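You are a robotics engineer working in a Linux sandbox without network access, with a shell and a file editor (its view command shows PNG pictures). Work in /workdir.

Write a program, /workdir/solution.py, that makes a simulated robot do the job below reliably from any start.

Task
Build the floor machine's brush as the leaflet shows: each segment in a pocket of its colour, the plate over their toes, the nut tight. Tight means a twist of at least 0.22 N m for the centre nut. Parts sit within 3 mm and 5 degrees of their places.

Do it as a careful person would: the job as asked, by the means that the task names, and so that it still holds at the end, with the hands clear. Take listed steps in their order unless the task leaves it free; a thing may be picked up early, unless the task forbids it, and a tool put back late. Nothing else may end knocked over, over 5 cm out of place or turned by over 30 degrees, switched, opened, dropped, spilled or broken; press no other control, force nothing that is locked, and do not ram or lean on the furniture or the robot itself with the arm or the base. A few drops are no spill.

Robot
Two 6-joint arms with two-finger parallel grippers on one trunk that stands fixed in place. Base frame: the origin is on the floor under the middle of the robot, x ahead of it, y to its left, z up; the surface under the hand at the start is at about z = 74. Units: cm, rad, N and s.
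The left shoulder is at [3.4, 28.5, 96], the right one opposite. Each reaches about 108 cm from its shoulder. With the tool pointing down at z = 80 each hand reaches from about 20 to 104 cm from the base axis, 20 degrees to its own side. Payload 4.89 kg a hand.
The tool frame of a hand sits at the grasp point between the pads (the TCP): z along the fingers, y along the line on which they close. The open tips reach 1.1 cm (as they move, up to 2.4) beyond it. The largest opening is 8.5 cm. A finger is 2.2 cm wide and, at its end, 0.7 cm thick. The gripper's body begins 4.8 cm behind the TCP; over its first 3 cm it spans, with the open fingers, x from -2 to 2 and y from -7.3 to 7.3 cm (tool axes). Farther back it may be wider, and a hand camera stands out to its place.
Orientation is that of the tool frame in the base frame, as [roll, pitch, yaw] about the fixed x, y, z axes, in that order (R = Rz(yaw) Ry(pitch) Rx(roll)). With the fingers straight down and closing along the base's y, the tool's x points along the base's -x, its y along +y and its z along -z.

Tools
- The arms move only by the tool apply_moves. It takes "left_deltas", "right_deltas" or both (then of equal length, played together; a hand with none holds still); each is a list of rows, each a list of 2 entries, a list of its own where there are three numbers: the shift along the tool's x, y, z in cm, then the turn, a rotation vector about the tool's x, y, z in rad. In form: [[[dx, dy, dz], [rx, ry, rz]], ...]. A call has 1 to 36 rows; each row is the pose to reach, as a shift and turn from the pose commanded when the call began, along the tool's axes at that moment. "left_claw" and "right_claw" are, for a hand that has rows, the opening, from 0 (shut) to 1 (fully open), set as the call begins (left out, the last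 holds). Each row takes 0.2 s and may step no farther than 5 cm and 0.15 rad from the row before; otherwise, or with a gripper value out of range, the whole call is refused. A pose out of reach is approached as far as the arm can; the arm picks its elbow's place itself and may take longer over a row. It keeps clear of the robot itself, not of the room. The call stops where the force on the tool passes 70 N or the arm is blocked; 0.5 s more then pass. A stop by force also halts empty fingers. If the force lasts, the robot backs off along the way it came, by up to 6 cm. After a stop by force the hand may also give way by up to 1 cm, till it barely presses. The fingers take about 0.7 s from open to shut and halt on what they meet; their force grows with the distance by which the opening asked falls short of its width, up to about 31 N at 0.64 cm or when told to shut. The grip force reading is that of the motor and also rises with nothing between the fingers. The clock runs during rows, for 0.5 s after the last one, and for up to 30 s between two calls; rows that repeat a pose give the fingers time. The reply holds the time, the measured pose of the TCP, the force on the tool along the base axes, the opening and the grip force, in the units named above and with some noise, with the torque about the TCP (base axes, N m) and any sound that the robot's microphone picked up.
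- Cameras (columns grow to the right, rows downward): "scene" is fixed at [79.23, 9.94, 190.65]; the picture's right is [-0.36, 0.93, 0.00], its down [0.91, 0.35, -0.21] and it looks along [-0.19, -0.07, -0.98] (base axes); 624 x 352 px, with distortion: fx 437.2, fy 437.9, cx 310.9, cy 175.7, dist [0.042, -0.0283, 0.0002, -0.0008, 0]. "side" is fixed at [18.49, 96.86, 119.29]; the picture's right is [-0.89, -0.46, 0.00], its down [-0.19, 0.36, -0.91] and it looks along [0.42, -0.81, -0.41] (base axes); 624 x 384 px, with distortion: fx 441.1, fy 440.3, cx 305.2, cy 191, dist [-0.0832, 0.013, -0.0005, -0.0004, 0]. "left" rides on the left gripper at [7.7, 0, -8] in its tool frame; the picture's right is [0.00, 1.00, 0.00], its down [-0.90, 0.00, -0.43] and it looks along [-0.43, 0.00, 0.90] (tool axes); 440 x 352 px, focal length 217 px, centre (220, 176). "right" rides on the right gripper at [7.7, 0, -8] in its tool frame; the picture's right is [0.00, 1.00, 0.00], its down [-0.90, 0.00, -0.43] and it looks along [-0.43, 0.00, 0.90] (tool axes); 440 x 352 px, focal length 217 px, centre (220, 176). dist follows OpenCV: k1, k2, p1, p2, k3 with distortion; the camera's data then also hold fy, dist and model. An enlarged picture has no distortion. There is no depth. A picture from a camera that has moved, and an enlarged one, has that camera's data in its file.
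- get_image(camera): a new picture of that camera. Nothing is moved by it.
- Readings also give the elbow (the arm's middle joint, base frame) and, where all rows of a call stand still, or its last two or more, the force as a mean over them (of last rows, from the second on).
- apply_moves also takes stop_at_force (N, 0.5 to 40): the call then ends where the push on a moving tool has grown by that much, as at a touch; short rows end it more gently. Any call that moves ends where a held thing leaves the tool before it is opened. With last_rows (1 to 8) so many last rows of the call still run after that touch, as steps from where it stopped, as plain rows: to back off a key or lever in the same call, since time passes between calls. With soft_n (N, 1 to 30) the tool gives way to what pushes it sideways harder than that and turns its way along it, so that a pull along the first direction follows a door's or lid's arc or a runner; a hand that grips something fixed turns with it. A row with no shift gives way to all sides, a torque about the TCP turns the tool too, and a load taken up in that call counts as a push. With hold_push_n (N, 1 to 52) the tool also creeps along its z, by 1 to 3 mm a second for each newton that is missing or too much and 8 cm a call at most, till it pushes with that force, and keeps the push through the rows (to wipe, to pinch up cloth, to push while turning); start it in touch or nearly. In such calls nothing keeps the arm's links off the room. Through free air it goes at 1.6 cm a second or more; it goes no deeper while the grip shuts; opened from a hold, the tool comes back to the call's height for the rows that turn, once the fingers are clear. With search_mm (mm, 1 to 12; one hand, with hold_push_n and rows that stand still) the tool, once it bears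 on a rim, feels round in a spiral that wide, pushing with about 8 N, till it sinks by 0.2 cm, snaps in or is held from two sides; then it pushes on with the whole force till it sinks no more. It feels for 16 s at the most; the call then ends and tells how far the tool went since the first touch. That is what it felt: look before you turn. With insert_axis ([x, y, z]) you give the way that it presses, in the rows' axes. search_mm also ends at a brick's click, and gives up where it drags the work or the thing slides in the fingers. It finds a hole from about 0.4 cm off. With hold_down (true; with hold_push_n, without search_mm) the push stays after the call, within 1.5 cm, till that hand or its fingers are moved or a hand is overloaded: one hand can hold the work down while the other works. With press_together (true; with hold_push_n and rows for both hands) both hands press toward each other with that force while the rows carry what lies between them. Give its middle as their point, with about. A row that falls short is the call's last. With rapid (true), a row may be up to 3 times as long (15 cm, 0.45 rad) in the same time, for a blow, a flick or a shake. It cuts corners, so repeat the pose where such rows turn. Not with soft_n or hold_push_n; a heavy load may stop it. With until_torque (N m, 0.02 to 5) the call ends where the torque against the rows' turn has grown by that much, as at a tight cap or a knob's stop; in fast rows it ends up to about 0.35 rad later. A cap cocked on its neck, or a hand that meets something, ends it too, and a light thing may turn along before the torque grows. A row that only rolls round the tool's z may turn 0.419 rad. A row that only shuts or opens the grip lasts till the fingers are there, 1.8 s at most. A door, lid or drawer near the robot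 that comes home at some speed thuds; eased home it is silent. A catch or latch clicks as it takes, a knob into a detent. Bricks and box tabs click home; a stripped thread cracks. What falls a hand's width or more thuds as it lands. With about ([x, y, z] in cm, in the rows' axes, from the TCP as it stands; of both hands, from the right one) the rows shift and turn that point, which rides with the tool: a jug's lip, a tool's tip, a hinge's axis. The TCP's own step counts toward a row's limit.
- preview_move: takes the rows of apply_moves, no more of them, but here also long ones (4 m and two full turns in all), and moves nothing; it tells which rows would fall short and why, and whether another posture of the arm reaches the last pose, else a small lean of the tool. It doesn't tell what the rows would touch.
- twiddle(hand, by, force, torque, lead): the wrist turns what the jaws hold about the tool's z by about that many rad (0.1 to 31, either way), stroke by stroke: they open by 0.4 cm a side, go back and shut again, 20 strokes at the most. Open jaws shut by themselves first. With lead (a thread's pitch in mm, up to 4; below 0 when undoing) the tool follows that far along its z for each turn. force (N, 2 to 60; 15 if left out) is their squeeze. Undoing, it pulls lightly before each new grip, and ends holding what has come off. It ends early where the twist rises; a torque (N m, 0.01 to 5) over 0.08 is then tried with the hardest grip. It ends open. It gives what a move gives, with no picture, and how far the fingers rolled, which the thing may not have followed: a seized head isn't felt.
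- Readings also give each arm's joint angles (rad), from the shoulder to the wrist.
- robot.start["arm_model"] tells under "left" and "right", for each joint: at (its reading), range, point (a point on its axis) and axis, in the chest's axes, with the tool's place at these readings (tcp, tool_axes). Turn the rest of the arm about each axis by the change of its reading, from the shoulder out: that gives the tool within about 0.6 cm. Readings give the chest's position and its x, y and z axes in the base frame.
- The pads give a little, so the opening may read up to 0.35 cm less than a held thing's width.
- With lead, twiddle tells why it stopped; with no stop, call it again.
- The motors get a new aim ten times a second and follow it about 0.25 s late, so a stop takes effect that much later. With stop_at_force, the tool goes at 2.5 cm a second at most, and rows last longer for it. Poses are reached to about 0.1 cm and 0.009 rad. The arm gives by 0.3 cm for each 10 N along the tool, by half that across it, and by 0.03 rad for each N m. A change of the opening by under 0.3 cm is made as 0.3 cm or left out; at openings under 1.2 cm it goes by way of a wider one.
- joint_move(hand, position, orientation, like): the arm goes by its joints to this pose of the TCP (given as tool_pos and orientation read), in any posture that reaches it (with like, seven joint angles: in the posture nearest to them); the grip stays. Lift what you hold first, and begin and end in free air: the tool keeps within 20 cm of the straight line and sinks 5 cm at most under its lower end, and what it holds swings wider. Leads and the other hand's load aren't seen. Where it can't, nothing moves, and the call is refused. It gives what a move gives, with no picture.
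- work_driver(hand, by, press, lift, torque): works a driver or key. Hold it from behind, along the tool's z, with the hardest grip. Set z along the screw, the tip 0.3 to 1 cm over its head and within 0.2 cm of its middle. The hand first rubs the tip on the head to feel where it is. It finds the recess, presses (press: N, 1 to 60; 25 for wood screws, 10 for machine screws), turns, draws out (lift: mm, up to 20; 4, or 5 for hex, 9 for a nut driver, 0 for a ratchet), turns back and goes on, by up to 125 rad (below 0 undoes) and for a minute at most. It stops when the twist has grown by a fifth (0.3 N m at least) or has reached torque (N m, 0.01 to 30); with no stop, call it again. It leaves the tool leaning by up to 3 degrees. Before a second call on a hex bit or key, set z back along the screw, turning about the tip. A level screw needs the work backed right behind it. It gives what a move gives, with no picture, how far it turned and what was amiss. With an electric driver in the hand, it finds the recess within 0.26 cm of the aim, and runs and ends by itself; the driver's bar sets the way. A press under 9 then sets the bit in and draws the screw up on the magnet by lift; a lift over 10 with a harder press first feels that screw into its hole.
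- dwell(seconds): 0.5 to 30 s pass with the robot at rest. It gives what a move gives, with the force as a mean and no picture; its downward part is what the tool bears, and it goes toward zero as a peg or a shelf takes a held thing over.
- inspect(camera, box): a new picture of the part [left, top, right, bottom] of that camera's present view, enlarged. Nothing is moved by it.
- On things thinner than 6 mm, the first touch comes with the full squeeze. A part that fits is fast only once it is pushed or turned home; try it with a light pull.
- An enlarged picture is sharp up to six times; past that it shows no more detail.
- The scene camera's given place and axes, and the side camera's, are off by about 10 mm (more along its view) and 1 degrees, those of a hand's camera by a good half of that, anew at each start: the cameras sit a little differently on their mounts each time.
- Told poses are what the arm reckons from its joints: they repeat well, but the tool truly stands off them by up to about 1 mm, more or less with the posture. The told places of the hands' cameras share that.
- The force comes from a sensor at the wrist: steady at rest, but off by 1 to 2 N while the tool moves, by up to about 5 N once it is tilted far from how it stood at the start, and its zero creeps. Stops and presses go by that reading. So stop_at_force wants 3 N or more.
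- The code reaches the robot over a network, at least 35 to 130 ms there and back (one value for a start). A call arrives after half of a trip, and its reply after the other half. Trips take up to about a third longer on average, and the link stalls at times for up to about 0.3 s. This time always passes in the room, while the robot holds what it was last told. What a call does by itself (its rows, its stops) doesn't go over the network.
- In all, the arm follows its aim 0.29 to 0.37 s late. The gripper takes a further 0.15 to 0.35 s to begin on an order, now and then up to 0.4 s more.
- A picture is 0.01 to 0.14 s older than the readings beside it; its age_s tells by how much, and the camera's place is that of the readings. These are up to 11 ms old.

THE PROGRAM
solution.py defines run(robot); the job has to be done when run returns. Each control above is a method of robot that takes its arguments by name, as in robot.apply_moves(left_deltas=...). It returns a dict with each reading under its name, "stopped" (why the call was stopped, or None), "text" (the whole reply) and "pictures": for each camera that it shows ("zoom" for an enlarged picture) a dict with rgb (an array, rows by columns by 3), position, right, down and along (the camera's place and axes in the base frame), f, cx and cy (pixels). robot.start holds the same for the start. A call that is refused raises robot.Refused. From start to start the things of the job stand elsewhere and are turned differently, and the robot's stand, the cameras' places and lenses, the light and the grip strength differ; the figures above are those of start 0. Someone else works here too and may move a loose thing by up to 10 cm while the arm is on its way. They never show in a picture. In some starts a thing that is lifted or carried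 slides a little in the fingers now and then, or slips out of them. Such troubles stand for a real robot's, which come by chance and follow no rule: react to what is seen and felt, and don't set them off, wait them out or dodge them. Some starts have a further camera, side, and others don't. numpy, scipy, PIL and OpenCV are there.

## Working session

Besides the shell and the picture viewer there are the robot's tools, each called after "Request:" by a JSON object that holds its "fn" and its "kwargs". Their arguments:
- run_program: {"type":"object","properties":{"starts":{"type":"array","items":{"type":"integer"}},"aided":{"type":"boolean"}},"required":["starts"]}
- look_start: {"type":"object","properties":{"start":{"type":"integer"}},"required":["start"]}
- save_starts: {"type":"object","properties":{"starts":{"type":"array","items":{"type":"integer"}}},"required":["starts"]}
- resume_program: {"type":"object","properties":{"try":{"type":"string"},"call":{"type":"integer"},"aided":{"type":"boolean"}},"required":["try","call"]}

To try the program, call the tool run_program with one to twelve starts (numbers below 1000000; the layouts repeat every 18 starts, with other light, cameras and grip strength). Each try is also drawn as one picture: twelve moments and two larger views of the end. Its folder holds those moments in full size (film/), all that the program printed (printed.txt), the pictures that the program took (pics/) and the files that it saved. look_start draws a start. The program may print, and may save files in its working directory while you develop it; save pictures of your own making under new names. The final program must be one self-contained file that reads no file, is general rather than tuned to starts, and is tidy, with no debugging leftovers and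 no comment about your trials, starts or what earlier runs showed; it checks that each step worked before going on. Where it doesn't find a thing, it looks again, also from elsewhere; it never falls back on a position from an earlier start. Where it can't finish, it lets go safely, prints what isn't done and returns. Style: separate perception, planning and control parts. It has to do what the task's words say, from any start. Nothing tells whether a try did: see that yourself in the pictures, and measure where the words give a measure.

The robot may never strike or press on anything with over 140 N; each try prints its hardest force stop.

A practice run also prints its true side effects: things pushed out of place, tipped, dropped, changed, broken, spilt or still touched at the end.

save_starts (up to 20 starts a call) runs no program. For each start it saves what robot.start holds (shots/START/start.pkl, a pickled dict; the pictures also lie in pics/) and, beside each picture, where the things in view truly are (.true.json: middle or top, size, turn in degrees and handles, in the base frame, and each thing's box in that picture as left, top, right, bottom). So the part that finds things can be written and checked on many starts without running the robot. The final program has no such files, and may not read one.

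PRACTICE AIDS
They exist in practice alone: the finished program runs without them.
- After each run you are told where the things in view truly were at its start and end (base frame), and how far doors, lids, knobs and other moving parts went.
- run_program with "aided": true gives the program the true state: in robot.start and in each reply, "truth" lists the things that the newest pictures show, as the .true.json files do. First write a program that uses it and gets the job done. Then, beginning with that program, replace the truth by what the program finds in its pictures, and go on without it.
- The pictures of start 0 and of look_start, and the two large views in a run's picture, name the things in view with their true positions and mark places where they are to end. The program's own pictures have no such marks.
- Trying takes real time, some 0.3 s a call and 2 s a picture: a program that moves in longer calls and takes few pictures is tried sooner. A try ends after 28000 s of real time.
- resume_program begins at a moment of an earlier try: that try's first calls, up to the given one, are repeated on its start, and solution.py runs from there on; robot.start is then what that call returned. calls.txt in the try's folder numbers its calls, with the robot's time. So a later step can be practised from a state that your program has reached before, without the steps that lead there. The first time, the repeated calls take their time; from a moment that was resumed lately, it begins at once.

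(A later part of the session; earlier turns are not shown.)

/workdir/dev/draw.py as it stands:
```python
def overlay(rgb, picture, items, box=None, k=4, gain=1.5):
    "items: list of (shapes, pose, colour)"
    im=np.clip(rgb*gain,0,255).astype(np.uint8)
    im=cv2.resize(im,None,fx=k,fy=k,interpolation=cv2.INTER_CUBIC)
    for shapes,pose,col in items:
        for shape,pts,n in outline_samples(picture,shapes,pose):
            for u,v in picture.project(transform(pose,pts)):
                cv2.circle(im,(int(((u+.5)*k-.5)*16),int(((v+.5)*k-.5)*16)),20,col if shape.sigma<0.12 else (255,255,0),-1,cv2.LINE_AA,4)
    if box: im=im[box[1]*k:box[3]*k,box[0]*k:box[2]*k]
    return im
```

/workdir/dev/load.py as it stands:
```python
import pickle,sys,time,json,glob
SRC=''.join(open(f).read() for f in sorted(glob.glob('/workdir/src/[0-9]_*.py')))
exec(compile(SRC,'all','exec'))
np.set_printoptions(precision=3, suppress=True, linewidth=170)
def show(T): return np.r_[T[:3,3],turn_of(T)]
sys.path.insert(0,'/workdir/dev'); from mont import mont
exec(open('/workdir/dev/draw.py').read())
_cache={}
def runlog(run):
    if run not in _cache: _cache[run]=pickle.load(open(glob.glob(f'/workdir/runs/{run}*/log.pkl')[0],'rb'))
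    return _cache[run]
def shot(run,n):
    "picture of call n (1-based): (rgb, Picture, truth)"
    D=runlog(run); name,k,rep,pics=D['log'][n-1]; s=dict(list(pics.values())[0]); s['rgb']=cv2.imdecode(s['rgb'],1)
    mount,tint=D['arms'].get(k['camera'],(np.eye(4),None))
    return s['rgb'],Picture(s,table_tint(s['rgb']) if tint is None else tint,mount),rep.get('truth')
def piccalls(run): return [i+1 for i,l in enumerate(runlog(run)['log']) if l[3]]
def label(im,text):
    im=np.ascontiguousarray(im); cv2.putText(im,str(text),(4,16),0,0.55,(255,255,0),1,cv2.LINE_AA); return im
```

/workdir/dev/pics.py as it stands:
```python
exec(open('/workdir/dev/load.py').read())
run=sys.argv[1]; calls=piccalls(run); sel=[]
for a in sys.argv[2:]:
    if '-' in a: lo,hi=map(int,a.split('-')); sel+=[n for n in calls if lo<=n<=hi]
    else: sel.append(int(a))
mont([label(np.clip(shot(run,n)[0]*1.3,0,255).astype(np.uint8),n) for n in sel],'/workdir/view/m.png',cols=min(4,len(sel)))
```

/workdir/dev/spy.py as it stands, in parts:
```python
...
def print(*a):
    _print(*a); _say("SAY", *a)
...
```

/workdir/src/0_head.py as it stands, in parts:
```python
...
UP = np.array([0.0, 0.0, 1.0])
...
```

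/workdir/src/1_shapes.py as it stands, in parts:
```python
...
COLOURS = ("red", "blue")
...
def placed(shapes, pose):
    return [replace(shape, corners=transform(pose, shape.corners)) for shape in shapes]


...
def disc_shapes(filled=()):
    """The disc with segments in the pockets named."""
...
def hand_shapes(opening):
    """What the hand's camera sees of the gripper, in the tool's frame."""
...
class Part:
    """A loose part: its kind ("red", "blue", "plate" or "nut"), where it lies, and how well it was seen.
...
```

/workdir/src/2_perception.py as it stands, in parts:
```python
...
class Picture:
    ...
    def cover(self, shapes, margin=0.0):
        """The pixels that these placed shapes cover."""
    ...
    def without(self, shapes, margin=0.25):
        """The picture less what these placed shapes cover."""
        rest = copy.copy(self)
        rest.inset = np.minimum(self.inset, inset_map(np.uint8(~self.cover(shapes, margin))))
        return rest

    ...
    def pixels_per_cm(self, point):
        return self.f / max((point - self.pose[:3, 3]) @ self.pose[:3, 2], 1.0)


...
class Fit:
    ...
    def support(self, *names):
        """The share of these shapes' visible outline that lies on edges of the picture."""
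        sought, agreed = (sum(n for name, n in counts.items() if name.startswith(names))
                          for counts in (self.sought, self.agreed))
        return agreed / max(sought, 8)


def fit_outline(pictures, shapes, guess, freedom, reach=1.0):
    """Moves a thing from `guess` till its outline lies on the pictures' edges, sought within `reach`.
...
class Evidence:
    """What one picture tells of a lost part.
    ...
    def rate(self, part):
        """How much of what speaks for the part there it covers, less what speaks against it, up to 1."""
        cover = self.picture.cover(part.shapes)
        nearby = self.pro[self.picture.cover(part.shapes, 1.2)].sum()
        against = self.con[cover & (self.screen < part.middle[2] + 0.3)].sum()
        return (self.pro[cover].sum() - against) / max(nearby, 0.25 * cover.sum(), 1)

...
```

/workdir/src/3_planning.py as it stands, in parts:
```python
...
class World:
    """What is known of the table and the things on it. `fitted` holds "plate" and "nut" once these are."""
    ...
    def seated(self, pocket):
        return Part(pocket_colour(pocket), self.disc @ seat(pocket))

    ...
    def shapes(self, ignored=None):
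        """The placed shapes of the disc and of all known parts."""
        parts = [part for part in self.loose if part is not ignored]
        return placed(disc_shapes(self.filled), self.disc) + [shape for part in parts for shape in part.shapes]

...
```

```bash
cd /workdir && grep -v _claw runs/012_start10/trace.txt | grep -v "apply_moves" | cut -c1-190 | head -230
```

```text
[21 29s] calib [0.525, -0.022, -0.42, 0.004, 0.003, 0.006] (70.97,7.01,75.37,-8.0) 0.1 ([70.9, 7.0, 76.5], 82.0, 0)
[34 52s] calib [0.246, 0.077, -0.119, 0.003, 0.006, 0.002] (70.88,6.94,75.36,-8.1) 0.11 ([70.9, 7.0, 76.5], 82.0, 0)
[34 52s] world (92.83,8.98,73.96,-0.0) [('blue', '(77.46,32.13,73.96,79.9)'), ('blue', '(99.03,-25.48,73.96,-106.2)'), ('blue', '(53.06,38.43,73.96,-67.9)'), ('blue', '(76.45,-21.09,73.96,-6
[34 52s] PICK red (75.37,43.19,76.51,y106,t0) left pocket 6  w 3.0 lean 7 7 up 9.5
[36 59s] seen [('red', '(75.58,43.23,73.96,100.1)', 1.67, ([75.6, 43.3, 76.5], 100.0, 0)), ('red', '(69.16,44.64,73.96,92.6)', 1.46, ([69.3, 44.7, 76.5], 91.0, 0))]
[43 77s] held [-15   5] 0.99 (68.96,-7.42,83.17,-97.9) ([68.9, -7.3, 85.7], -98.0, 0)
[43 77s] disc True (70.93,6.93,75.36,-8.2) ([70.9, 7.0, 76.5], 82.0, 0)
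[47 85s] home True [0.02 0.03 0.04]
[51 91s] disc True (70.84,6.96,75.36,-8.1) ([70.9, 7.0, 76.5], 82.0, 0)
[51 91s] checked [0.86]
[51 91s] PICK red (69.38,44.63,76.51,y91,t0) left pocket 0  w 3.0 lean 0 0 up 0.1
[54 98s] seen [('red', '(69.20,44.61,73.96,91.8)', 1.65, ([69.3, 44.7, 76.5], 91.0, 0))]
[60 112s] held [-28  -3] 0.67 (86.06,4.76,82.60,-7.9) ([86.2, 4.8, 84.3], -8.0, 2)
[60 112s] disc True (70.85,6.99,75.36,-8.3) ([70.9, 7.0, 76.5], 82.0, 0)
[64 118s] home False [-0.05 -0.01  1.42]
[67 121s] held [-30  -4] 0.67 (86.07,4.71,82.67,-8.3) ([86.3, 4.8, 84.4], -8.0, 2)
[67 121s] disc True (70.95,6.95,75.36,-8.3) ([71.0, 7.0, 76.5], 82.0, 0)
[71 127s] home False [0.15 0.   1.58]
[72 129s] SAY Setback with a red part: it would not go into its pocket
[72 129s] spot (68.02,44.40,73.93,91.8)
[77 142s] PICK red (68.02,44.40,76.48,y92,t0) left pocket 0  w 3.0 lean 0 0 up 0.1
[79 143s] seen [('red', '(67.99,44.33,73.96,92.3)', 1.66, ([68.1, 44.4, 76.5], 92.0, 0))]
[84 156s] SAY Setback with a red part: it slipped out of the fingers
[84 156s] SCAN red [87.  5.] True
[87 160s] disc True (70.98,6.91,75.36,-8.2) ([71.0, 7.0, 76.5], 82.0, 0)
[87 160s] SURVEY red [92.2 19.8 76. ]
[94 174s] LOCATED ('red', '(88.71,19.82,75.38,y170,t90)', 1.15, ([87.5, 20.1, 75.4], -10.0, 93))
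[94 174s] seen [('blue', '(98.94,-25.12,73.96,-108.9)', 1.66, ([99.0, -24.9, 76.5], -109.0, 0)), ('blue', '(76.18,-20.94,73.96,-63.1)', 1.65, ([76.3, -20.7, 76.5], -61.0, 0))]
[94 174s] PICK red (88.71,19.82,75.38,y170,t90) left pocket 0 relay w 5.1 lean 1 0 side 209.1
[99 189s] took True 5.15
[100 191s] spot (69.02,41.41,75.44,170.3)
[105 206s] SCAN red [68. 39.] True
[108 210s] disc False (70.98,6.91,75.36,-8.2) ([71.0, 7.0, 76.5], 82.0, 0)
[108 210s] SURVEY red [68. 39. 76.]
[115 225s] LOCATED ('red', '(67.39,39.02,75.46,y-10,t90)', 1.19, ([67.4, 39.1, 75.4], -9.0, 93))
[115 225s] seen [('blue', '(77.51,32.17,73.96,79.6)', 1.65, ([77.5, 32.3, 76.5], 80.0, 0)), ('blue', '(52.89,38.38,73.96,-67.9)', 1.55, ([53.0, 38.5, 76.5], -68.0, 0))]
[115 225s] PICK red (67.39,39.02,75.46,y-10,t90) left pocket 0 relay w 7.4 lean 45 45 up 115.8
[121 244s] took True 7.36
[122 246s] spot (67.41,42.10,73.93,-9.6)
[127 260s] SCAN red [68. 42.] True
[130 266s] disc False (70.98,6.91,75.36,-8.2) ([71.0, 7.0, 76.5], 82.0, 0)
[130 266s] seen [('red', '(67.38,42.18,73.96,-9.1)', 1.62, ([67.4, 42.2, 76.5], -9.0, 0))]
[130 266s] SURVEY red [68. 42. 76.]
[137 282s] LOCATED ('red', '(67.28,42.02,76.74,y-9,t4)', 1.08, ([67.4, 42.2, 76.5], -9.0, 0))
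[137 282s] seen [('blue', '(77.47,32.15,73.96,79.7)', 1.67, ([77.5, 32.3, 76.5], 80.0, 0)), ('blue', '(52.92,38.36,73.96,-68.0)', 1.5, ([53.0, 38.5, 76.5], -68.0, 0))]
[137 282s] PICK red (67.28,42.02,76.51,y-9,t0) left pocket 0  w 3.0 lean 0 0 up 0.0
[142 297s] took False 0.0
[144 302s] SAY Setback with a red part: the fingers missed it
[144 302s] SCAN red [68. 42.] True
[147 305s] disc False (70.98,6.91,75.36,-8.2) ([71.0, 7.0, 76.5], 82.0, 0)
[147 305s] seen [('red', '(72.52,41.18,73.96,-8.8)', 1.64, ([72.5, 41.3, 76.5], -9.0, 0))]
[147 305s] SURVEY red [73.2 41.  76. ]
[154 320s] LOCATED ('red', '(72.39,41.09,76.68,y-9,t3)', 1.09, ([72.5, 41.3, 76.5], -9.0, 0))
[154 320s] seen [('blue', '(77.49,32.14,73.96,79.7)', 1.66, ([77.5, 32.3, 76.5], 80.0, 0)), ('blue', '(52.93,38.34,73.96,-68.3)', 1.53, ([53.0, 38.5, 76.5], -68.0, 0))]
[154 320s] PICK red (72.39,41.09,76.51,y-9,t0) left pocket 0  w 3.0 lean 0 0 up 0.0
[162 340s] held [7 4] 1.0 (86.69,4.78,82.59,-8.1) ([86.7, 4.8, 85.2], -8.0, 1)
[162 340s] disc True (70.96,6.99,75.36,-8.3) ([71.0, 7.0, 76.5], 82.0, 0)
[166 348s] home True [-0.06  0.02  0.  ]
[170 354s] disc True (70.93,6.91,75.36,-8.3) ([71.0, 7.0, 76.5], 82.0, 0)
[170 354s] checked [0.89, 0.84]
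[171 358s] PICK red (90.14,-38.13,76.51,y-89,t0) right pocket 2  w 3.0 lean 0 0 up 0.2
[173 362s] seen [('red', '(89.86,-37.93,73.96,-89.0)', 1.69, ([89.8, -38.1, 76.5], -89.0, 0))]
[180 379s] held [10  0] 1.0 (71.23,9.19,82.74,81.8) ([71.2, 9.2, 85.3], 82.0, 0)
[180 379s] disc True (71.06,6.99,75.36,-8.0) ([71.0, 7.0, 76.5], 82.0, 0)
[184 387s] home True [-0.   -0.01  0.06]
[188 393s] disc True (71.06,7.04,75.36,-8.1) ([71.0, 7.0, 76.5], 82.0, 0)
[188 393s] checked [0.88, 0.97, 0.86]
[188 393s] PICK red (66.47,-36.12,76.51,y-159,t0) right pocket 4  w 3.0 lean 0 0 up 0.3
[190 398s] seen [('red', '(66.32,-36.00,73.96,-157.9)', 1.67, ([66.2, -36.1, 76.5], -158.0, 0))]
[196 411s] held [15 -1] 1.0 (68.92,7.38,82.70,172.0) ([68.9, 7.4, 85.3], 172.0, 1)
[196 411s] disc True (71.05,6.98,75.36,-8.0) ([71.0, 7.0, 76.5], 82.0, 0)
[200 418s] home True [-0.03 -0.03  0.07]
[204 424s] disc True (71.03,7.02,75.36,-8.0) ([71.0, 7.0, 76.5], 82.0, 0)
[204 424s] checked [0.91, 0.92, 0.95, 0.83]
[204 424s] PICK blue (76.45,-21.09,76.51,y-60,t0) right pocket 7  w 3.0 lean 0 0 up 1.5
[206 429s] seen [('blue', '(76.29,-20.59,73.96,-61.4)', 1.64, ([76.3, -20.7, 76.5], -61.0, 0))]
[212 442s] held [15  1] 1.0 (72.33,5.21,82.64,-52.8) ([72.3, 5.2, 85.2], -53.0, 0)
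[212 442s] disc True (71.03,7.01,75.36,-8.1) ([71.0, 7.0, 76.5], 82.0, 0)
[216 450s] home True [-0.01 -0.01  0.06]
[220 456s] disc True (71.08,6.97,75.36,-8.1) ([71.0, 7.0, 76.5], 82.0, 0)
[220 456s] checked [0.9, 0.85, 0.85, 0.87, 0.95]
[220 456s] PICK blue (99.03,-25.48,76.51,y-106,t0) right pocket 5  w 3.0 lean 21 21 up 8.0
[222 459s] seen [('blue', '(99.02,-24.81,73.96,-109.0)', 1.67, ([99.0, -24.9, 76.5], -109.0, 0))]
[228 473s] held [ 5 -2] 0.93 (66.57,3.56,83.90,-142.9) ([66.5, 3.6, 86.5], -143.0, 0)
[228 473s] disc True (71.05,6.99,75.36,-8.1) ([71.0, 7.0, 76.5], 82.0, 0)
[232 480s] home True [-0.02  0.02  0.02]
[236 486s] disc True (70.97,7.00,75.36,-8.2) ([71.0, 7.0, 76.5], 82.0, 0)
[236 486s] checked [0.9, 0.91, 0.89, 0.93, 0.89, 0.86]
[237 491s] PICK blue (53.06,38.43,76.51,y-68,t0) left pocket 3  w 3.0 lean 0 0 up 0.7
[239 494s] seen [('blue', '(53.09,38.41,73.96,-67.7)', 1.65, ([53.0, 38.5, 76.5], -68.0, 0))]
[243 503s] SAY Setback with a blue part: it slipped out of the fingers
[243 503s] SCAN blue [53. 38.] True
[246 509s] disc True (71.17,6.71,75.36,-7.8) ([71.0, 7.0, 76.5], 82.0, 0)
[246 509s] seen [('blue', '(53.23,38.56,73.96,-66.6)', 1.64, ([53.2, 38.6, 76.5], -67.0, 0))]
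[246 509s] SURVEY blue [53.2 38.2 76. ]
[253 524s] LOCATED ('blue', '(53.30,38.61,76.62,y-67,t5)', 1.13, ([53.2, 38.6, 76.5], -67.0, 0))
[253 524s] PICK blue (53.30,38.61,76.51,y-67,t0) left pocket 1  w 3.0 lean 0 0 up 0.7
[262 548s] held [ 34 -10] 0.17 (83.97,16.34,82.72,37.2) ([83.8, 16.4, 81.4], 37.0, 1)
[262 548s] SAY Setback with a blue part: it has slid in the fingers
[262 548s] spot (52.77,39.55,73.93,-67.4)
[264 554s] SAY Setback with a blue part: the left arm did not get there (None)
[265 555s] SAY Setback with a blue part: the left arm did not get there (None)
[266 556s] spot (52.77,39.55,73.93,-67.4)
[268 559s] SAY Setback with a blue part: the left arm did not get there (None)
[269 561s] SAY Setback with a blue part: the left arm did not get there (None)
[270 562s] spot (52.77,39.55,73.93,-67.4)
[272 565s] SAY Setback with a blue part: the left arm did not get there (None)
[273 566s] SAY Setback with a blue part: the left arm did not get there (None)
[274 568s] spot (52.77,39.55,73.93,-67.4)
[276 571s] SAY Setback with a blue part: the left arm did not get there (None)
[277 572s] spot (52.77,39.55,73.93,-67.4)
[282 580s] PICK blue (52.77,39.55,76.48,y-67,t0) left pocket 1  w 3.0 lean 0 0 up 0.6
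[284 582s] seen [('blue', '(52.96,39.41,73.96,-67.0)', 1.61, ([52.9, 39.5, 76.5], -67.0, 0))]
[290 596s] held [-7  5] 1.0 (83.47,16.09,82.57,37.0) ([83.5, 16.1, 85.1], 37.0, 0)
[290 596s] disc True (70.88,6.10,75.36,-9.2) ([70.9, 6.1, 76.5], 81.0, 0)
[294 602s] SPIRAL
[296 622s] home False [ 0.13 -0.05  0.43]
[299 625s] held [ 3 -2] 0.64 (83.56,15.29,82.62,35.8) ([83.7, 15.5, 85.4], 36.0, 10)
[299 625s] disc True (70.95,6.41,75.36,-10.5) ([71.0, 6.5, 76.5], 80.0, 0)
[303 633s] SPIRAL
[305 652s] home False [0.3  0.05 0.4 ]
[306 653s] SAY Setback with a blue part: it would not go into its pocket
[306 653s] spot (52.77,39.55,73.93,-67.0)
[311 667s] PICK blue (52.77,39.55,76.48,y-67,t0) left pocket 1  w 3.0 lean 0 0 up 0.6
[314 674s] seen [('blue', '(52.81,39.28,73.96,-65.8)', 1.65, ([53.0, 39.3, 76.5], -67.0, 0))]
[321 693s] held [ 8 -6] 1.0 (72.77,7.62,82.53,34.6) ([72.8, 7.7, 85.1], 34.0, 0)
[321 693s] disc True (70.86,6.73,75.36,-11.8) ([70.9, 6.8, 76.5], 78.0, 0)
[325 700s] SPIRAL
[327 719s] home False [-0.17  0.08  0.68]
[330 722s] held [ 9 -5] 1.0 (72.72,7.97,82.60,32.9) ([72.7, 8.1, 85.2], 33.0, 0)
[330 722s] disc True (71.02,7.23,75.36,-12.0) ([71.0, 7.3, 76.5], 78.0, 0)
[334 729s] SPIRAL
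[336 748s] home False [0.07 0.1  0.27]
[337 750s] SAY Setback with a blue part: it would not go into its pocket
[337 750s] spot (52.75,39.55,73.93,-65.8)
[343 769s] PICK blue (52.75,39.55,76.48,y-66,t0) left pocket 3  w 3.0 lean 0 0 up 0.6
[345 771s] seen [('blue', '(52.67,39.47,73.96,-65.4)', 1.66, ([52.8, 39.5, 76.5], -66.0, 0))]
[352 788s] held [ 6 -6] 1.0 (69.84,9.10,82.62,122.7) ([69.8, 9.1, 85.2], 122.0, 0)
[352 788s] disc True (71.55,7.76,75.36,-10.0) ([71.6, 7.8, 76.5], 80.0, 0)
[356 795s] home True [-0.05 -0.02 -0.02]
[360 802s] disc True (71.48,7.78,75.36,-10.1) ([71.6, 7.8, 76.5], 80.0, 0)
[360 802s] checked [0.89, 0.87, 0.93, 0.86, 0.78, 0.82, 0.86]
[360 802s] PICK blue (77.46,32.13,76.51,y80,t0) left pocket 1  w 3.0 lean 0 0 up 1.0
[362 804s] seen [('blue', '(77.46,32.09,73.96,79.5)', 1.64, ([77.5, 32.3, 76.5], 80.0, 0))]
[368 816s] held [14 -3] 0.98 (73.36,9.03,82.48,35.3) ([73.4, 9.1, 85.0], 35.0, 0)
[368 816s] disc True (71.54,7.74,75.36,-10.0) ([71.6, 7.8, 76.5], 80.0, 0)
[372 823s] SPIRAL
[374 843s] home False [0.15 0.16 0.32]
[377 846s] held [11  0] 0.77 (73.34,8.97,82.64,34.6) ([73.5, 9.1, 85.2], 35.0, 5)
[377 846s] disc True (71.87,8.23,75.36,-8.2) ([71.9, 8.3, 76.5], 82.0, 0)
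[381 853s] SPIRAL
[383 872s] home False [-0.05 -0.11  0.34]
[384 874s] SAY Setback with a blue part: it would not go into its pocket
[384 874s] spot (76.89,32.41,73.93,79.5)
[389 886s] PICK blue (76.89,32.41,76.48,y79,t0) left pocket 1  w 3.0 lean 0 0 up 1.0
[392 893s] seen [('blue', '(76.88,32.69,73.96,79.8)', 1.7, ([77.0, 32.8, 76.5], 80.0, 0))]
[398 906s] held [-1  5] 0.99 (84.46,17.69,82.74,36.9) ([84.5, 17.7, 85.4], 37.0, 1)
[398 906s] disc True (71.53,8.69,75.36,-10.8) ([71.6, 8.7, 76.5], 79.0, 0)
[402 913s] SPIRAL
[404 932s] home False [0.33 0.05 0.74]
[407 935s] held [-1  6] 1.0 (84.37,17.50,82.71,34.3) ([84.5, 17.6, 85.3], 34.0, 1)
[407 935s] disc True (71.91,9.23,75.36,-11.0) ([72.0, 9.3, 76.5], 79.0, 0)
[411 942s] SPIRAL
[413 962s] home False [0.25 0.07 0.26]
[414 963s] SAY Setback with a blue part: it would not go into its pocket
[414 963s] spot (76.89,32.41,73.93,79.8)
[419 975s] PICK blue (76.89,32.41,76.48,y80,t0) left pocket 1  w 3.0 lean 0 0 up 1.0
[421 976s] seen [('blue', '(76.95,32.83,73.96,79.8)', 1.7, ([77.0, 32.9, 76.5], 80.0, 0))]
[427 989s] held [-6  5] 1.0 (84.83,18.02,82.61,34.0) ([84.9, 18.1, 85.2], 34.0, 0)
[427 989s] disc True (72.11,9.63,75.36,-11.5) ([72.2, 9.7, 76.5], 79.0, 0)
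[431 996s] SPIRAL
[433 1016s] home False [-0.08  0.14  0.26]
[436 1019s] held [-4  6] 0.97 (85.07,18.25,82.66,33.7) ([85.2, 18.4, 85.3], 34.0, 5)
[436 1019s] disc True (72.30,10.11,75.36,-11.0) ([72.3, 10.2, 76.5], 79.0, 0)
[440 1026s] SPIRAL
[442 1045s] home False [-0.05 -0.03  0.35]
[443 1046s] SAY Setback with a blue part: it would not go into its pocket
[443 1046s] spot (76.89,32.41,73.93,79.8)
[448 1059s] PICK blue (76.89,32.41,76.48,y80,t0) left pocket 1  w 3.0 lean 0 0 up 1.0
[451 1066s] seen [('blue', '(77.00,32.61,73.96,80.0)', 1.64, ([77.0, 32.8, 76.5], 80.0, 0))]
[455 1076s] SAY Setback with a blue part: it slipped out of the fingers
[455 1076s] SCAN blue [77. 33.] True
[458 1082s] disc True (72.14,10.24,75.36,-12.5) ([72.2, 10.4, 76.5], 77.0, 0)
[458 1082s] seen [('blue', '(75.98,35.11,73.96,79.3)', 1.39, ([77.1, 35.1, 75.4], 79.0, 93))]
[458 1082s] SURVEY blue [77.2 35.5 76. ]
[465 1097s] LOCATED ('blue', '(77.06,34.98,75.42,y79,t94)', 1.22, ([77.1, 35.1, 75.4], 79.0, 93))
[465 1097s] PICK blue (77.06,34.98,75.42,y79,t94) left pocket 1 relay w 7.4 lean 4 0 side 206.4
[470 1112s] took True 7.29
[471 1114s] spot (72.07,37.77,75.44,34.2)
[476 1130s] SCAN blue [74. 36.] True
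[479 1134s] disc False (72.14,10.24,75.36,-12.5) ([72.2, 10.4, 76.5], 77.0, 0)
[479 1134s] seen [('blue', '(72.96,36.53,73.96,32.9)', 1.36, ([73.6, 35.7, 75.4], 34.0, 93))]
[479 1134s] SURVEY blue [74.2 36.  76. ]
[486 1150s] LOCATED ('blue', '(73.64,35.61,75.46,y34,t93)', 1.2, ([73.6, 35.7, 75.4], 34.0, 93))
[486 1150s] PICK blue (73.64,35.61,75.46,y34,t93) left pocket 1 relay w 7.4 lean 48 45 up 116.7
[492 1167s] took True 7.36
[493 1169s] spot (70.50,38.67,73.93,33.9)
[498 1184s] SCAN blue [71. 39.] True
[501 1190s] disc True (72.21,10.19,75.36,-12.6) ([72.2, 10.4, 76.5], 77.0, 0)
[501 1190s] seen [('blue', '(69.63,39.90,73.96,34.8)', 1.66, ([69.7, 40.0, 76.5], 35.0, 0))]
[501 1190s] SURVEY blue [70.  40.2 76. ]
[508 1206s] LOCATED ('blue', '(69.57,39.92,76.68,y35,t2)', 1.14, ([69.7, 40.0, 76.5], 35.0, 0))
[508 1206s] PICK blue (69.57,39.92,76.51,y35,t0) left pocket 1  w 3.0 lean 0 0 up 0.6
[518 1231s] held [ 0 -3] 1.0 (74.07,11.35,82.48,32.5) ([74.1, 11.4, 85.0], 33.0, 0)
[518 1231s] disc True (72.14,10.36,75.36,-13.1) ([72.2, 10.4, 76.5], 77.0, 0)
[522 1238s] SPIRAL
[524 1258s] home False [-0.    0.    0.29]
[527 1261s] held [-1 -1] 0.77 (73.99,11.52,82.66,32.0) ([74.1, 11.7, 85.3], 32.0, 4)
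[527 1261s] disc True (72.25,10.79,75.36,-12.6) ([72.3, 10.9, 76.5], 78.0, 0)
[531 1267s] SPIRAL
[533 1286s] home False [-0.09 -0.03  0.34]
[534 1288s] SAY Setback with a blue part: it would not go into its pocket
[534 1288s] spot (70.51,41.66,73.93,34.6)
[539 1301s] PICK blue (70.51,41.66,76.48,y35,t0) left pocket 1  w 3.0 lean 0 0 up 0.5
[541 1302s] seen [('blue', '(70.59,41.68,73.96,34.8)', 1.61, ([70.7, 42.0, 76.5], 34.0, 0))]
[546 1313s] SAY Setback with a blue part: it slipped out of the fingers
[546 1313s] SCAN blue [73. 24.] True
[550 1321s] disc True (72.04,11.04,75.36,-14.6) ([72.1, 11.2, 76.5], 75.0, 0)
[550 1321s] seen [('blue', '(75.57,28.77,73.96,60.6)', 1.41, ([76.4, 28.2, 75.4], 60.0, 93))]
[550 1321s] SURVEY blue [76.5 28.5 76. ]
[557 1337s] LOCATED ('blue', '(76.35,28.11,75.45,y60,t93)', 1.2, ([76.4, 28.2, 75.4], 60.0, 93))
[557 1337s] SURVEY red [76.8 18.2 76. ]
[564 1358s] LOCATED ('red', '(75.16,19.22,77.35,y75,t83)', 0.7, ([75.1, 19.2, 77.3], 75.0, 82))
[564 1358s] PICK blue (76.35,28.11,75.45,y60,t93) left pocket 1 relay w 5.1 lean 3 0 side 208.6
[570 1376s] took True 5.08
[571 1378s] spot (68.49,36.74,75.44,60.3)
[576 1392s] SCAN blue [71. 36.] True
[579 1398s] disc True (72.00,10.95,75.36,-14.5) ([72.1, 11.2, 76.5], 75.0, 0)
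[579 1398s] seen [('blue', '(69.89,35.99,73.96,59.9)', 1.38, ([70.9, 35.6, 75.4], 60.0, 93))]
[579 1398s] SURVEY blue [71.2 36.2 76. ]
```

View /workdir/runs/012_start10/film.png

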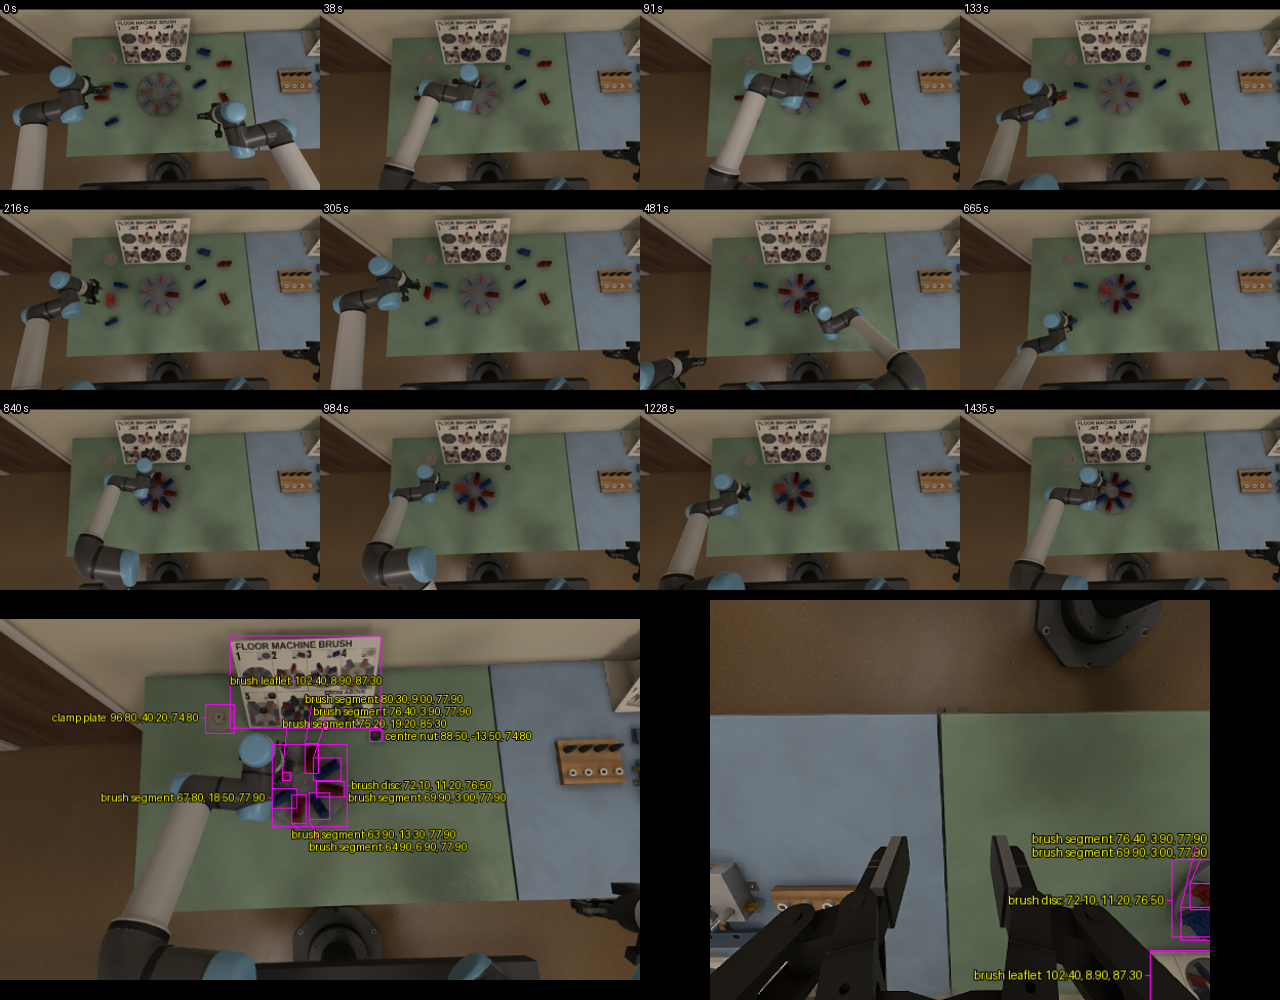

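```bash
cd /workdir && cat > dev/calls.py <<'EOF'
exec(open('/workdir/dev/load.py').read())
D=runlog(sys.argv[1])
for a in sys.argv[2:]:
    lo,hi=map(int,a.split('-'))
    for n in range(lo,hi+1):
        name,k,rep,pics=D['log'][n-1]; side=k.get('hand') or k.get('camera') or ('left' if 'left_deltas' in k else 'right')
        if pics: print(n,name); continue
        print(n,name[:5],side[0],len(k.get(side+'_deltas',[])),{a:(round(b,2) if isinstance(b,float) else b) for a,b in k.items() if 'deltas' not in a and a!='insert_axis'},f"t{rep['time']:.1f}",rep[side+'_tool_pos'],np.round(rep[side+'_orientation'],2).tolist(),'w',rep[side+'_width'],'F',rep[side+'_wrist_force'],'M',rep[side+'_moment'],rep[side+'_finger_force'],(rep['stopped'] or '')[:50])
    print()
EOF
python dev/calls.py 012_start10 55-66 80-84 239-243 254-278; python dev/pics.py 012_start10 60 139 262 360
```

```text
55 apply l 3 {} t99.8 [69.19, 45.26, 83.27] [-3.14, 0.0, -1.53] w 5.02 F [0.3, -0.3, 0.4] M [0.05, 0.05, -0.01] 0.0 
56 apply l 18 {'stop_at_force': 6} t104.0 [69.12, 45.28, 77.18] [-3.14, 0.0, -1.54] w 5.02 F [0.2, -0.2, -0.1] M [0.04, 0.02, -0.01] 0.0 
57 apply l 5 {'left_claw': 0.0} t106.1 [69.11, 45.28, 77.2] [-3.14, 0.0, -1.54] w 3.0 F [0.1, -0.3, 0.3] M [0.04, 0.01, 0.0] 33.6 
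58 apply l 6 {} t108.0 [69.16, 45.26, 85.16] [3.14, -0.0, -1.53] w 3.0 F [-0.2, -0.2, -0.5] M [0.03, -0.02, -0.02] 33.7 
59 apply l 16 {} t111.9 [86.91, 4.69, 85.8] [3.14, -0.0, 3.0] w 2.61 F [0.2, 0.1, -0.3] M [-0.03, 0.04, -0.02] 32.1 
60 inspect
61 apply l 4 {} t113.5 [80.13, 5.76, 85.15] [-3.14, -0.0, 3.0] w 2.61 F [0.4, -0.6, -0.8] M [0.07, 0.05, -0.01] 32.3 
62 apply l 4 {} t115.0 [80.2, 5.66, 81.38] [3.14, 0.0, 3.0] w 2.61 F [0.3, -0.5, -0.3] M [0.06, 0.04, -0.01] 33.0 
63 apply l 4 {} t116.5 [80.08, 5.72, 80.08] [3.14, -0.0, 3.0] w 2.61 F [-4.3, -0.7, 4.6] M [0.03, 0.01, 0.06] 32.6 
64 apply l 15 {'stop_at_force': 7} t118.0 [80.11, 5.69, 80.0] [3.14, 0.0, 3.0] w 2.61 F [-1.6, -0.1, 0.1] M [0.02, 0.02, 0.0] 33.0 stopped in row 5 (left hand): the force on the too
65 apply l 5 {} t119.7 [80.17, 5.76, 85.27] [3.14, -0.0, 3.0] w 2.61 F [0.1, -0.5, -0.6] M [0.07, 0.01, -0.02] 32.3 
66 apply l 4 {} t121.2 [86.94, 4.69, 85.88] [-3.14, -0.0, 3.0] w 2.61 F [-0.1, -0.4, -0.4] M [0.02, -0.01, -0.01] 32.7 

80 apply l 3 {} t144.4 [67.96, 44.92, 83.15] [3.14, -0.0, -1.53] w 4.95 F [0.4, -0.3, 0.3] M [0.03, 0.05, -0.01] 0.0 
81 apply l 18 {'stop_at_force': 6} t148.7 [67.98, 44.95, 77.26] [3.14, -0.0, -1.53] w 4.95 F [0.1, -0.4, 0.6] M [0.07, 0.0, -0.01] 0.0 
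82 apply l 5 {'left_claw': 0.0} t151.0 [67.98, 44.95, 77.26] [3.14, -0.0, -1.53] w 3.0 F [-0.1, -0.4, 0.8] M [0.04, -0.02, -0.02] 33.4 
83 apply l 6 {} t152.9 [67.9, 45.01, 85.18] [-3.14, 0.0, -1.53] w 3.0 F [0.1, -0.4, -0.9] M [0.03, 0.0, -0.02] 33.8 
84 apply l 16 {} t156.4 [87.08, 4.58, 85.8] [3.14, -0.0, 3.0] w 0.0 F [0.4, -0.7, 0.1] M [0.06, 0.04, 0.01] 27.5 stopped in row 16 (left hand): the held thing left

239 get_image
240 apply l 3 {} t495.4 [53.25, 37.93, 83.27] [-3.14, 0.0, 1.96] w 5.02 F [-0.3, -0.6, 0.2] M [0.08, -0.04, -0.01] 0.0 
241 apply l 18 {'stop_at_force': 6} t499.7 [53.36, 37.97, 77.18] [3.14, -0.01, 1.96] w 5.02 F [-0.1, -0.4, 0.3] M [0.07, -0.04, -0.01] 0.1 
242 apply l 5 {'left_claw': 0.0} t502.0 [53.35, 37.97, 77.18] [3.14, -0.01, 1.96] w 3.0 F [-0.1, -0.3, 0.4] M [0.04, -0.03, -0.01] 34.2 
243 apply l 6 {} t503.4 [53.26, 37.87, 85.09] [3.14, 0.0, 1.97] w 0.0 F [0.0, -0.3, -0.1] M [0.0, 0.01, -0.03] 27.4 stopped in row 5 (left hand): the held thing left 

254 apply l 20 {'left_claw': 0.59} t530.6 [53.77, 37.56, 87.39] [3.06, -0.05, 3.14] w 5.05 F [-0.1, -0.3, 0.3] M [0.04, -0.02, -0.04] 0.1 
255 apply l 12 {'left_claw': 0.59} t533.7 [53.55, 38.13, 85.2] [3.14, 0.0, 1.97] w 5.05 F [-0.2, -0.2, 0.5] M [0.03, -0.04, -0.01] 0.0 
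256 get_image
257 apply l 3 {} t535.0 [53.41, 38.03, 83.18] [3.14, 0.0, 1.96] w 5.05 F [-0.3, -0.3, 0.5] M [0.04, -0.04, -0.01] 0.1 
258 apply l 18 {'stop_at_force': 6} t539.3 [53.51, 38.17, 77.21] [-3.14, 0.0, 1.97] w 5.05 F [-0.2, -0.4, 0.6] M [0.04, 0.0, -0.03] 0.2 
259 apply l 5 {'left_claw': 0.0} t541.6 [53.51, 38.17, 77.21] [-3.14, 0.0, 1.97] w 3.0 F [-0.2, -0.3, 0.8] M [0.03, -0.02, -0.03] 33.7 
260 apply l 6 {} t543.5 [53.54, 38.04, 85.24] [-3.14, 0.0, 1.97] w 2.61 F [-0.1, -0.7, -0.5] M [0.08, 0.0, -0.04] 33.9 
261 apply l 17 {} t547.6 [84.12, 16.63, 85.95] [-3.14, -0.0, -2.49] w 2.61 F [-0.6, -0.3, -0.4] M [0.04, -0.08, 0.0] 33.8 
262 inspect
263 apply l 17 {} t551.8 [52.97, 39.07, 85.1] [3.14, 0.0, 1.97] w 2.61 F [0.1, -0.4, -0.3] M [0.02, 0.0, -0.03] 33.5 
264 apply l 5 {} t553.5 [53.05, 39.06, 80.97] [3.14, -0.01, 1.97] w 2.61 F [-5.2, 1.5, 35.1] M [-0.01, 0.05, 0.0] 33.6 
265 apply l 4 {} t555.0 [52.97, 39.05, 84.01] [3.14, -0.0, 1.97] w 2.61 F [-0.2, -0.1, -0.4] M [0.03, -0.03, 0.0] 33.5 
266 apply l 3 {} t556.3 [52.99, 39.08, 85.32] [3.14, -0.0, 1.97] w 2.61 F [-0.3, -0.3, -0.7] M [0.04, -0.03, -0.01] 33.9 
267 apply l 3 {} t557.6 [52.99, 39.09, 85.17] [-3.14, 0.0, 1.97] w 2.61 F [-0.3, -0.4, -0.2] M [0.07, -0.05, -0.01] 33.5 
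268 apply l 5 {} t559.3 [53.07, 38.98, 80.88] [3.13, 0.0, 1.97] w 2.61 F [-4.9, -1.0, 32.7] M [-0.06, 0.13, 0.03] 33.9 
269 apply l 4 {} t560.8 [53.02, 38.99, 84.06] [3.14, -0.0, 1.97] w 2.61 F [-0.1, -0.3, -0.7] M [0.03, 0.0, -0.04] 33.8 
270 apply l 3 {} t562.0 [53.03, 38.96, 85.33] [3.14, -0.0, 1.97] w 2.61 F [-0.2, -0.6, -0.7] M [0.06, -0.02, -0.03] 34.0 
271 apply l 3 {} t563.4 [53.05, 39.11, 85.2] [3.14, 0.0, 1.96] w 2.61 F [-0.5, -0.4, -0.1] M [0.03, -0.06, -0.02] 33.9 
272 apply l 5 {} t565.1 [53.0, 39.02, 80.78] [-3.14, 0.0, 1.97] w 2.57 F [-3.3, -1.5, 30.7] M [0.06, 0.09, 0.05] 34.2 
273 apply l 4 {} t566.5 [52.92, 39.03, 84.17] [-3.14, 0.0, 1.97] w 2.57 F [-0.4, -0.3, -0.4] M [0.04, -0.05, -0.01] 34.2 
274 apply l 3 {} t567.8 [52.89, 39.03, 85.29] [-3.14, 0.0, 1.97] w 2.57 F [-0.1, -0.6, -0.7] M [0.1, 0.0, -0.04] 33.3 
275 apply l 3 {} t569.2 [52.99, 39.02, 85.18] [3.14, -0.0, 1.97] w 2.57 F [-0.2, -0.6, -0.3] M [0.07, -0.02, -0.03] 33.4 
276 apply l 5 {} t570.9 [53.11, 39.02, 80.69] [3.14, -0.0, 1.97] w 2.57 F [-3.7, -1.0, 27.4] M [-0.04, 0.1, 0.06] 33.8 
277 apply l 4 {} t572.3 [53.08, 39.06, 84.32] [-3.14, 0.0, 1.97] w 2.57 F [-0.2, -0.3, -0.7] M [0.02, -0.04, -0.01] 33.4 
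278 apply l 3 {} t573.7 [52.99, 39.04, 85.15] [3.14, -0.0, 1.97] w 2.57 F [-0.4, -0.1, -0.5] M [0.03, -0.07, -0.04] 33.2 
```

View /workdir/view/m.png

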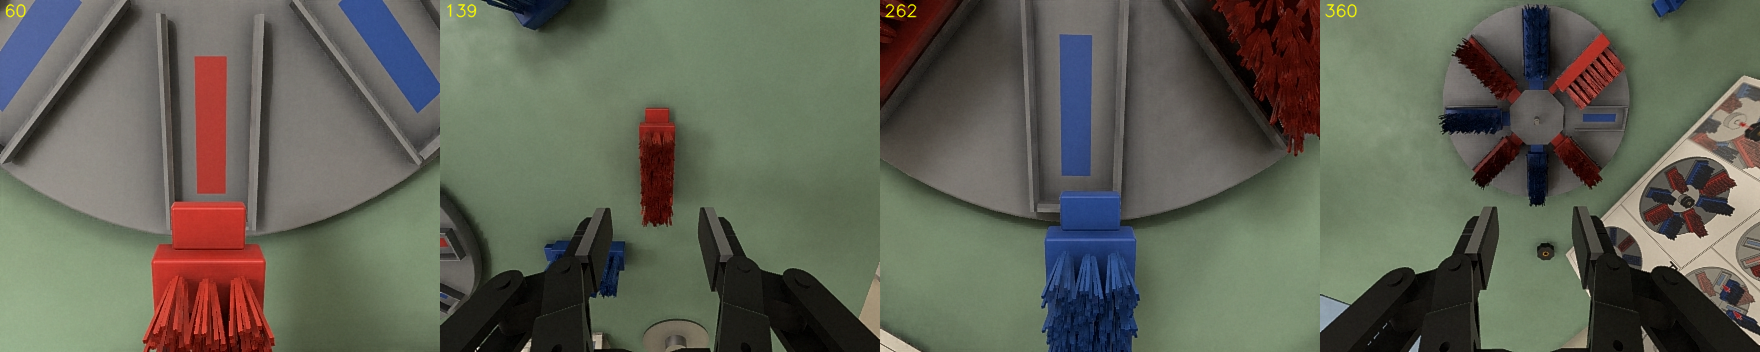

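```bash
cd /workdir && cat > dev/t_seated.py <<'EOF'
exec(open('/workdir/dev/load.py').read())
import re
def world_at(run,n):
    D=runlog(run); k=min([m for m in D['snap'] if m>=n],default=max(D['snap'])); v=pickle.loads(D['snap'][k]); v['loose']=[Part(**p) for p in v['loose']]; return World(**v)
def hidden(run,n):
    rgb,p,T=shot(run,n); D=runlog(run); side=D['log'][n-1][1]['camera']
    w=next(l[2][side+'_width'] for l in D['log'][:n][::-1] if side+'_width' in l[2])
    return rgb,p.without(placed(hand_shapes(w),p.tool),0.1),T
if __name__=='__main__':
  for run in sys.argv[1:]:
    for line in open(glob.glob(f'/workdir/runs/{run}*/trace.txt')[0]):
        if 'checked' in line:
            n=int(line[1:].split()[0]); w=world_at(run,n); rgb,p,T=hidden(run,n); out=[]; toes=[]
            for k in sorted(w.filled):
                part=w.seated(k); known=placed(disc_shapes(w.filled-{k}),w.disc)
                known=[s for s in known if s.name!=f'mark {k}']
                out.append(Evidence(p,part.kind,known).rate(part))
            ex=[(Evidence(p,c,w.shapes()).pro*p.cover(placed(disc_shapes()[:1],w.disc),2)).sum()/p.pixels_per_cm(w.disc[:3,3]+3*UP)**2 for c in COLOURS]
            fit=fit_outline([p],disc_shapes(w.filled),w.disc,(1,1,0,0,0,0.1),0.7)
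            print(run,n,np.round(out,2),np.round(ex,1),np.round([fit.support(f'toe {k}') for k in sorted(w.filled)],1))
EOF
python dev/t_seated.py 012_start10 012_start3 012_start5 012_start6
cat > /tmp/a.py <<'EOF'
__name__='x'
exec(open('/workdir/dev/t_seated.py').read())
rgb,p,T=hidden('012_start10',139); w=world_at('012_start10',139)
print([(t['centre'],t['yaw']) for t in T if 'segm' in t['name']])
part=[q for q in w.loose if q.surveyed][0]; print(show(part.pose),Evidence(p,'red',w.shapes(part)).rate(part))
EOF
python /tmp/a.py
```

```text
012_start10 51 [0.81] [0. 0.] [0.7]
012_start10 170 [0.86 0.8 ] [0. 0.] [0.9 1. ]
012_start10 188 [0.86 0.91 0.83] [0. 0.] [1.  0.9 0.6]
012_start10 204 [0.88 0.9  0.92 0.8 ] [0. 0.] [0.7 0.9 1.  0.9]
012_start10 220 [0.88 0.82 0.81 0.84 0.91] [0. 0.] [1.  0.8 0.8 1.  1. ]
012_start10 236 [0.87 0.89 0.86 0.9  0.87 0.84] [0. 0.] [0.8 0.8 1.  1.  0.8 0.9]
012_start10 360 [0.86 0.59 0.9  0.83 0.72 0.76 0.83] [12.5  0. ] [0.8 0.1 1.  1.  0.9 0.6 0.3]
012_start3 50 [0.92] [0. 0.] [0.9]
012_start3 67 [0.82 0.76] [0. 0.] [0.7 1. ]
012_start3 86 [0.89 0.92 0.82] [0. 0.] [0.8 1.  1. ]
012_start3 102 [0.86 0.9  0.75 0.83] [0. 0.] [1.  1.  1.  0.8]
012_start3 118 [0.89 0.92 0.84 0.79 0.8 ] [0. 0.] [1.  1.  1.  0.8 0.9]
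012_start3 135 [0.89 0.82 0.83 0.81 0.82 0.82] [0. 0.] [1.  1.  0.6 0.3 0.9 1. ]
012_start3 152 [0.88 0.88 0.87 0.86 0.88 0.91 0.86] [0. 0.] [0.8 0.3 1.  0.9 0.8 0.9 1. ]
012_start3 169 [0.86 0.77 0.9  0.9  0.8  0.67 0.79 0.84] [0. 0.] [0.9 1.  1.  0.9 1.  0.8 0.7 0.3]
012_start5 88 [0.87] [0. 0.] [0.9]
012_start5 104 [0.83 0.93] [0. 0.] [1. 1.]
012_start5 152 [0.89 0.89 0.94] [0. 0.] [0.8 1.  1. ]
012_start5 168 [0.86 0.88 0.8  0.93] [0. 0.] [0.9 0.8 1.  1. ]
012_start5 184 [0.86 0.9  0.86 0.93 0.87] [0. 0.] [0.7 1.  1.  1.  1. ]
012_start5 201 [0.89 0.84 0.83 0.75 0.86 0.89] [0. 0.] [1.  0.8 0.8 1.  1.  1. ]
012_start5 219 [0.89 0.92 0.85 0.78 0.71 0.81 0.72] [0. 0.] [1.  1.  1.  0.8 0.3 0.7 0.9]
012_start5 236 [0.9  0.85 0.83 0.84 0.87 0.75 0.84 0.88] [0. 0.] [1.  1.  0.9 0.8 0.8 1.  1.  1. ]
012_start6 50 [0.9] [0. 0.] [1.]
012_start6 66 [0.8  0.91] [0. 0.] [1. 1.]
012_start6 83 [0.89 0.91 0.87] [0. 0.] [0.9 1.  0.9]
012_start6 99 [0.86 0.92 0.77 0.86] [0. 0.] [1. 1. 1. 1.]
012_start6 116 [0.89 0.87 0.87 0.84 0.88] [0. 0.] [1.  0.8 0.6 0.9 1. ]
012_start6 132 [0.88 0.89 0.89 0.88 0.89 0.9 ] [0. 0.] [0.8 0.3 0.8 1.  1.  1. ]
012_start6 149 [0.84 0.82 0.92 0.91 0.81 0.87 0.86] [0. 0.] [0.8 1.  1.  1.  1.  0.6 0.6]
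012_start6 165 [0.88 0.9  0.88 0.86 0.87 0.91 0.87 0.84] [0. 0.] [0.7 0.7 0.9 1.  1.  1.  1.  0.8]
[([69.8, -1.5, 77.9], -98.0), ([53.0, 38.5, 76.5], -68.0), ([89.8, -38.1, 76.5], -89.0), ([77.5, 32.3, 76.5], 80.0), ([66.2, -36.1, 76.5], -158.0), ([76.3, -20.7, 76.5], -61.0), ([67.4, 42.2, 76.5], -9.0), ([99.0, -24.9, 76.5], -109.0)]
[67.282 42.022 73.963  0.     0.    -0.163] 0.86959463
```

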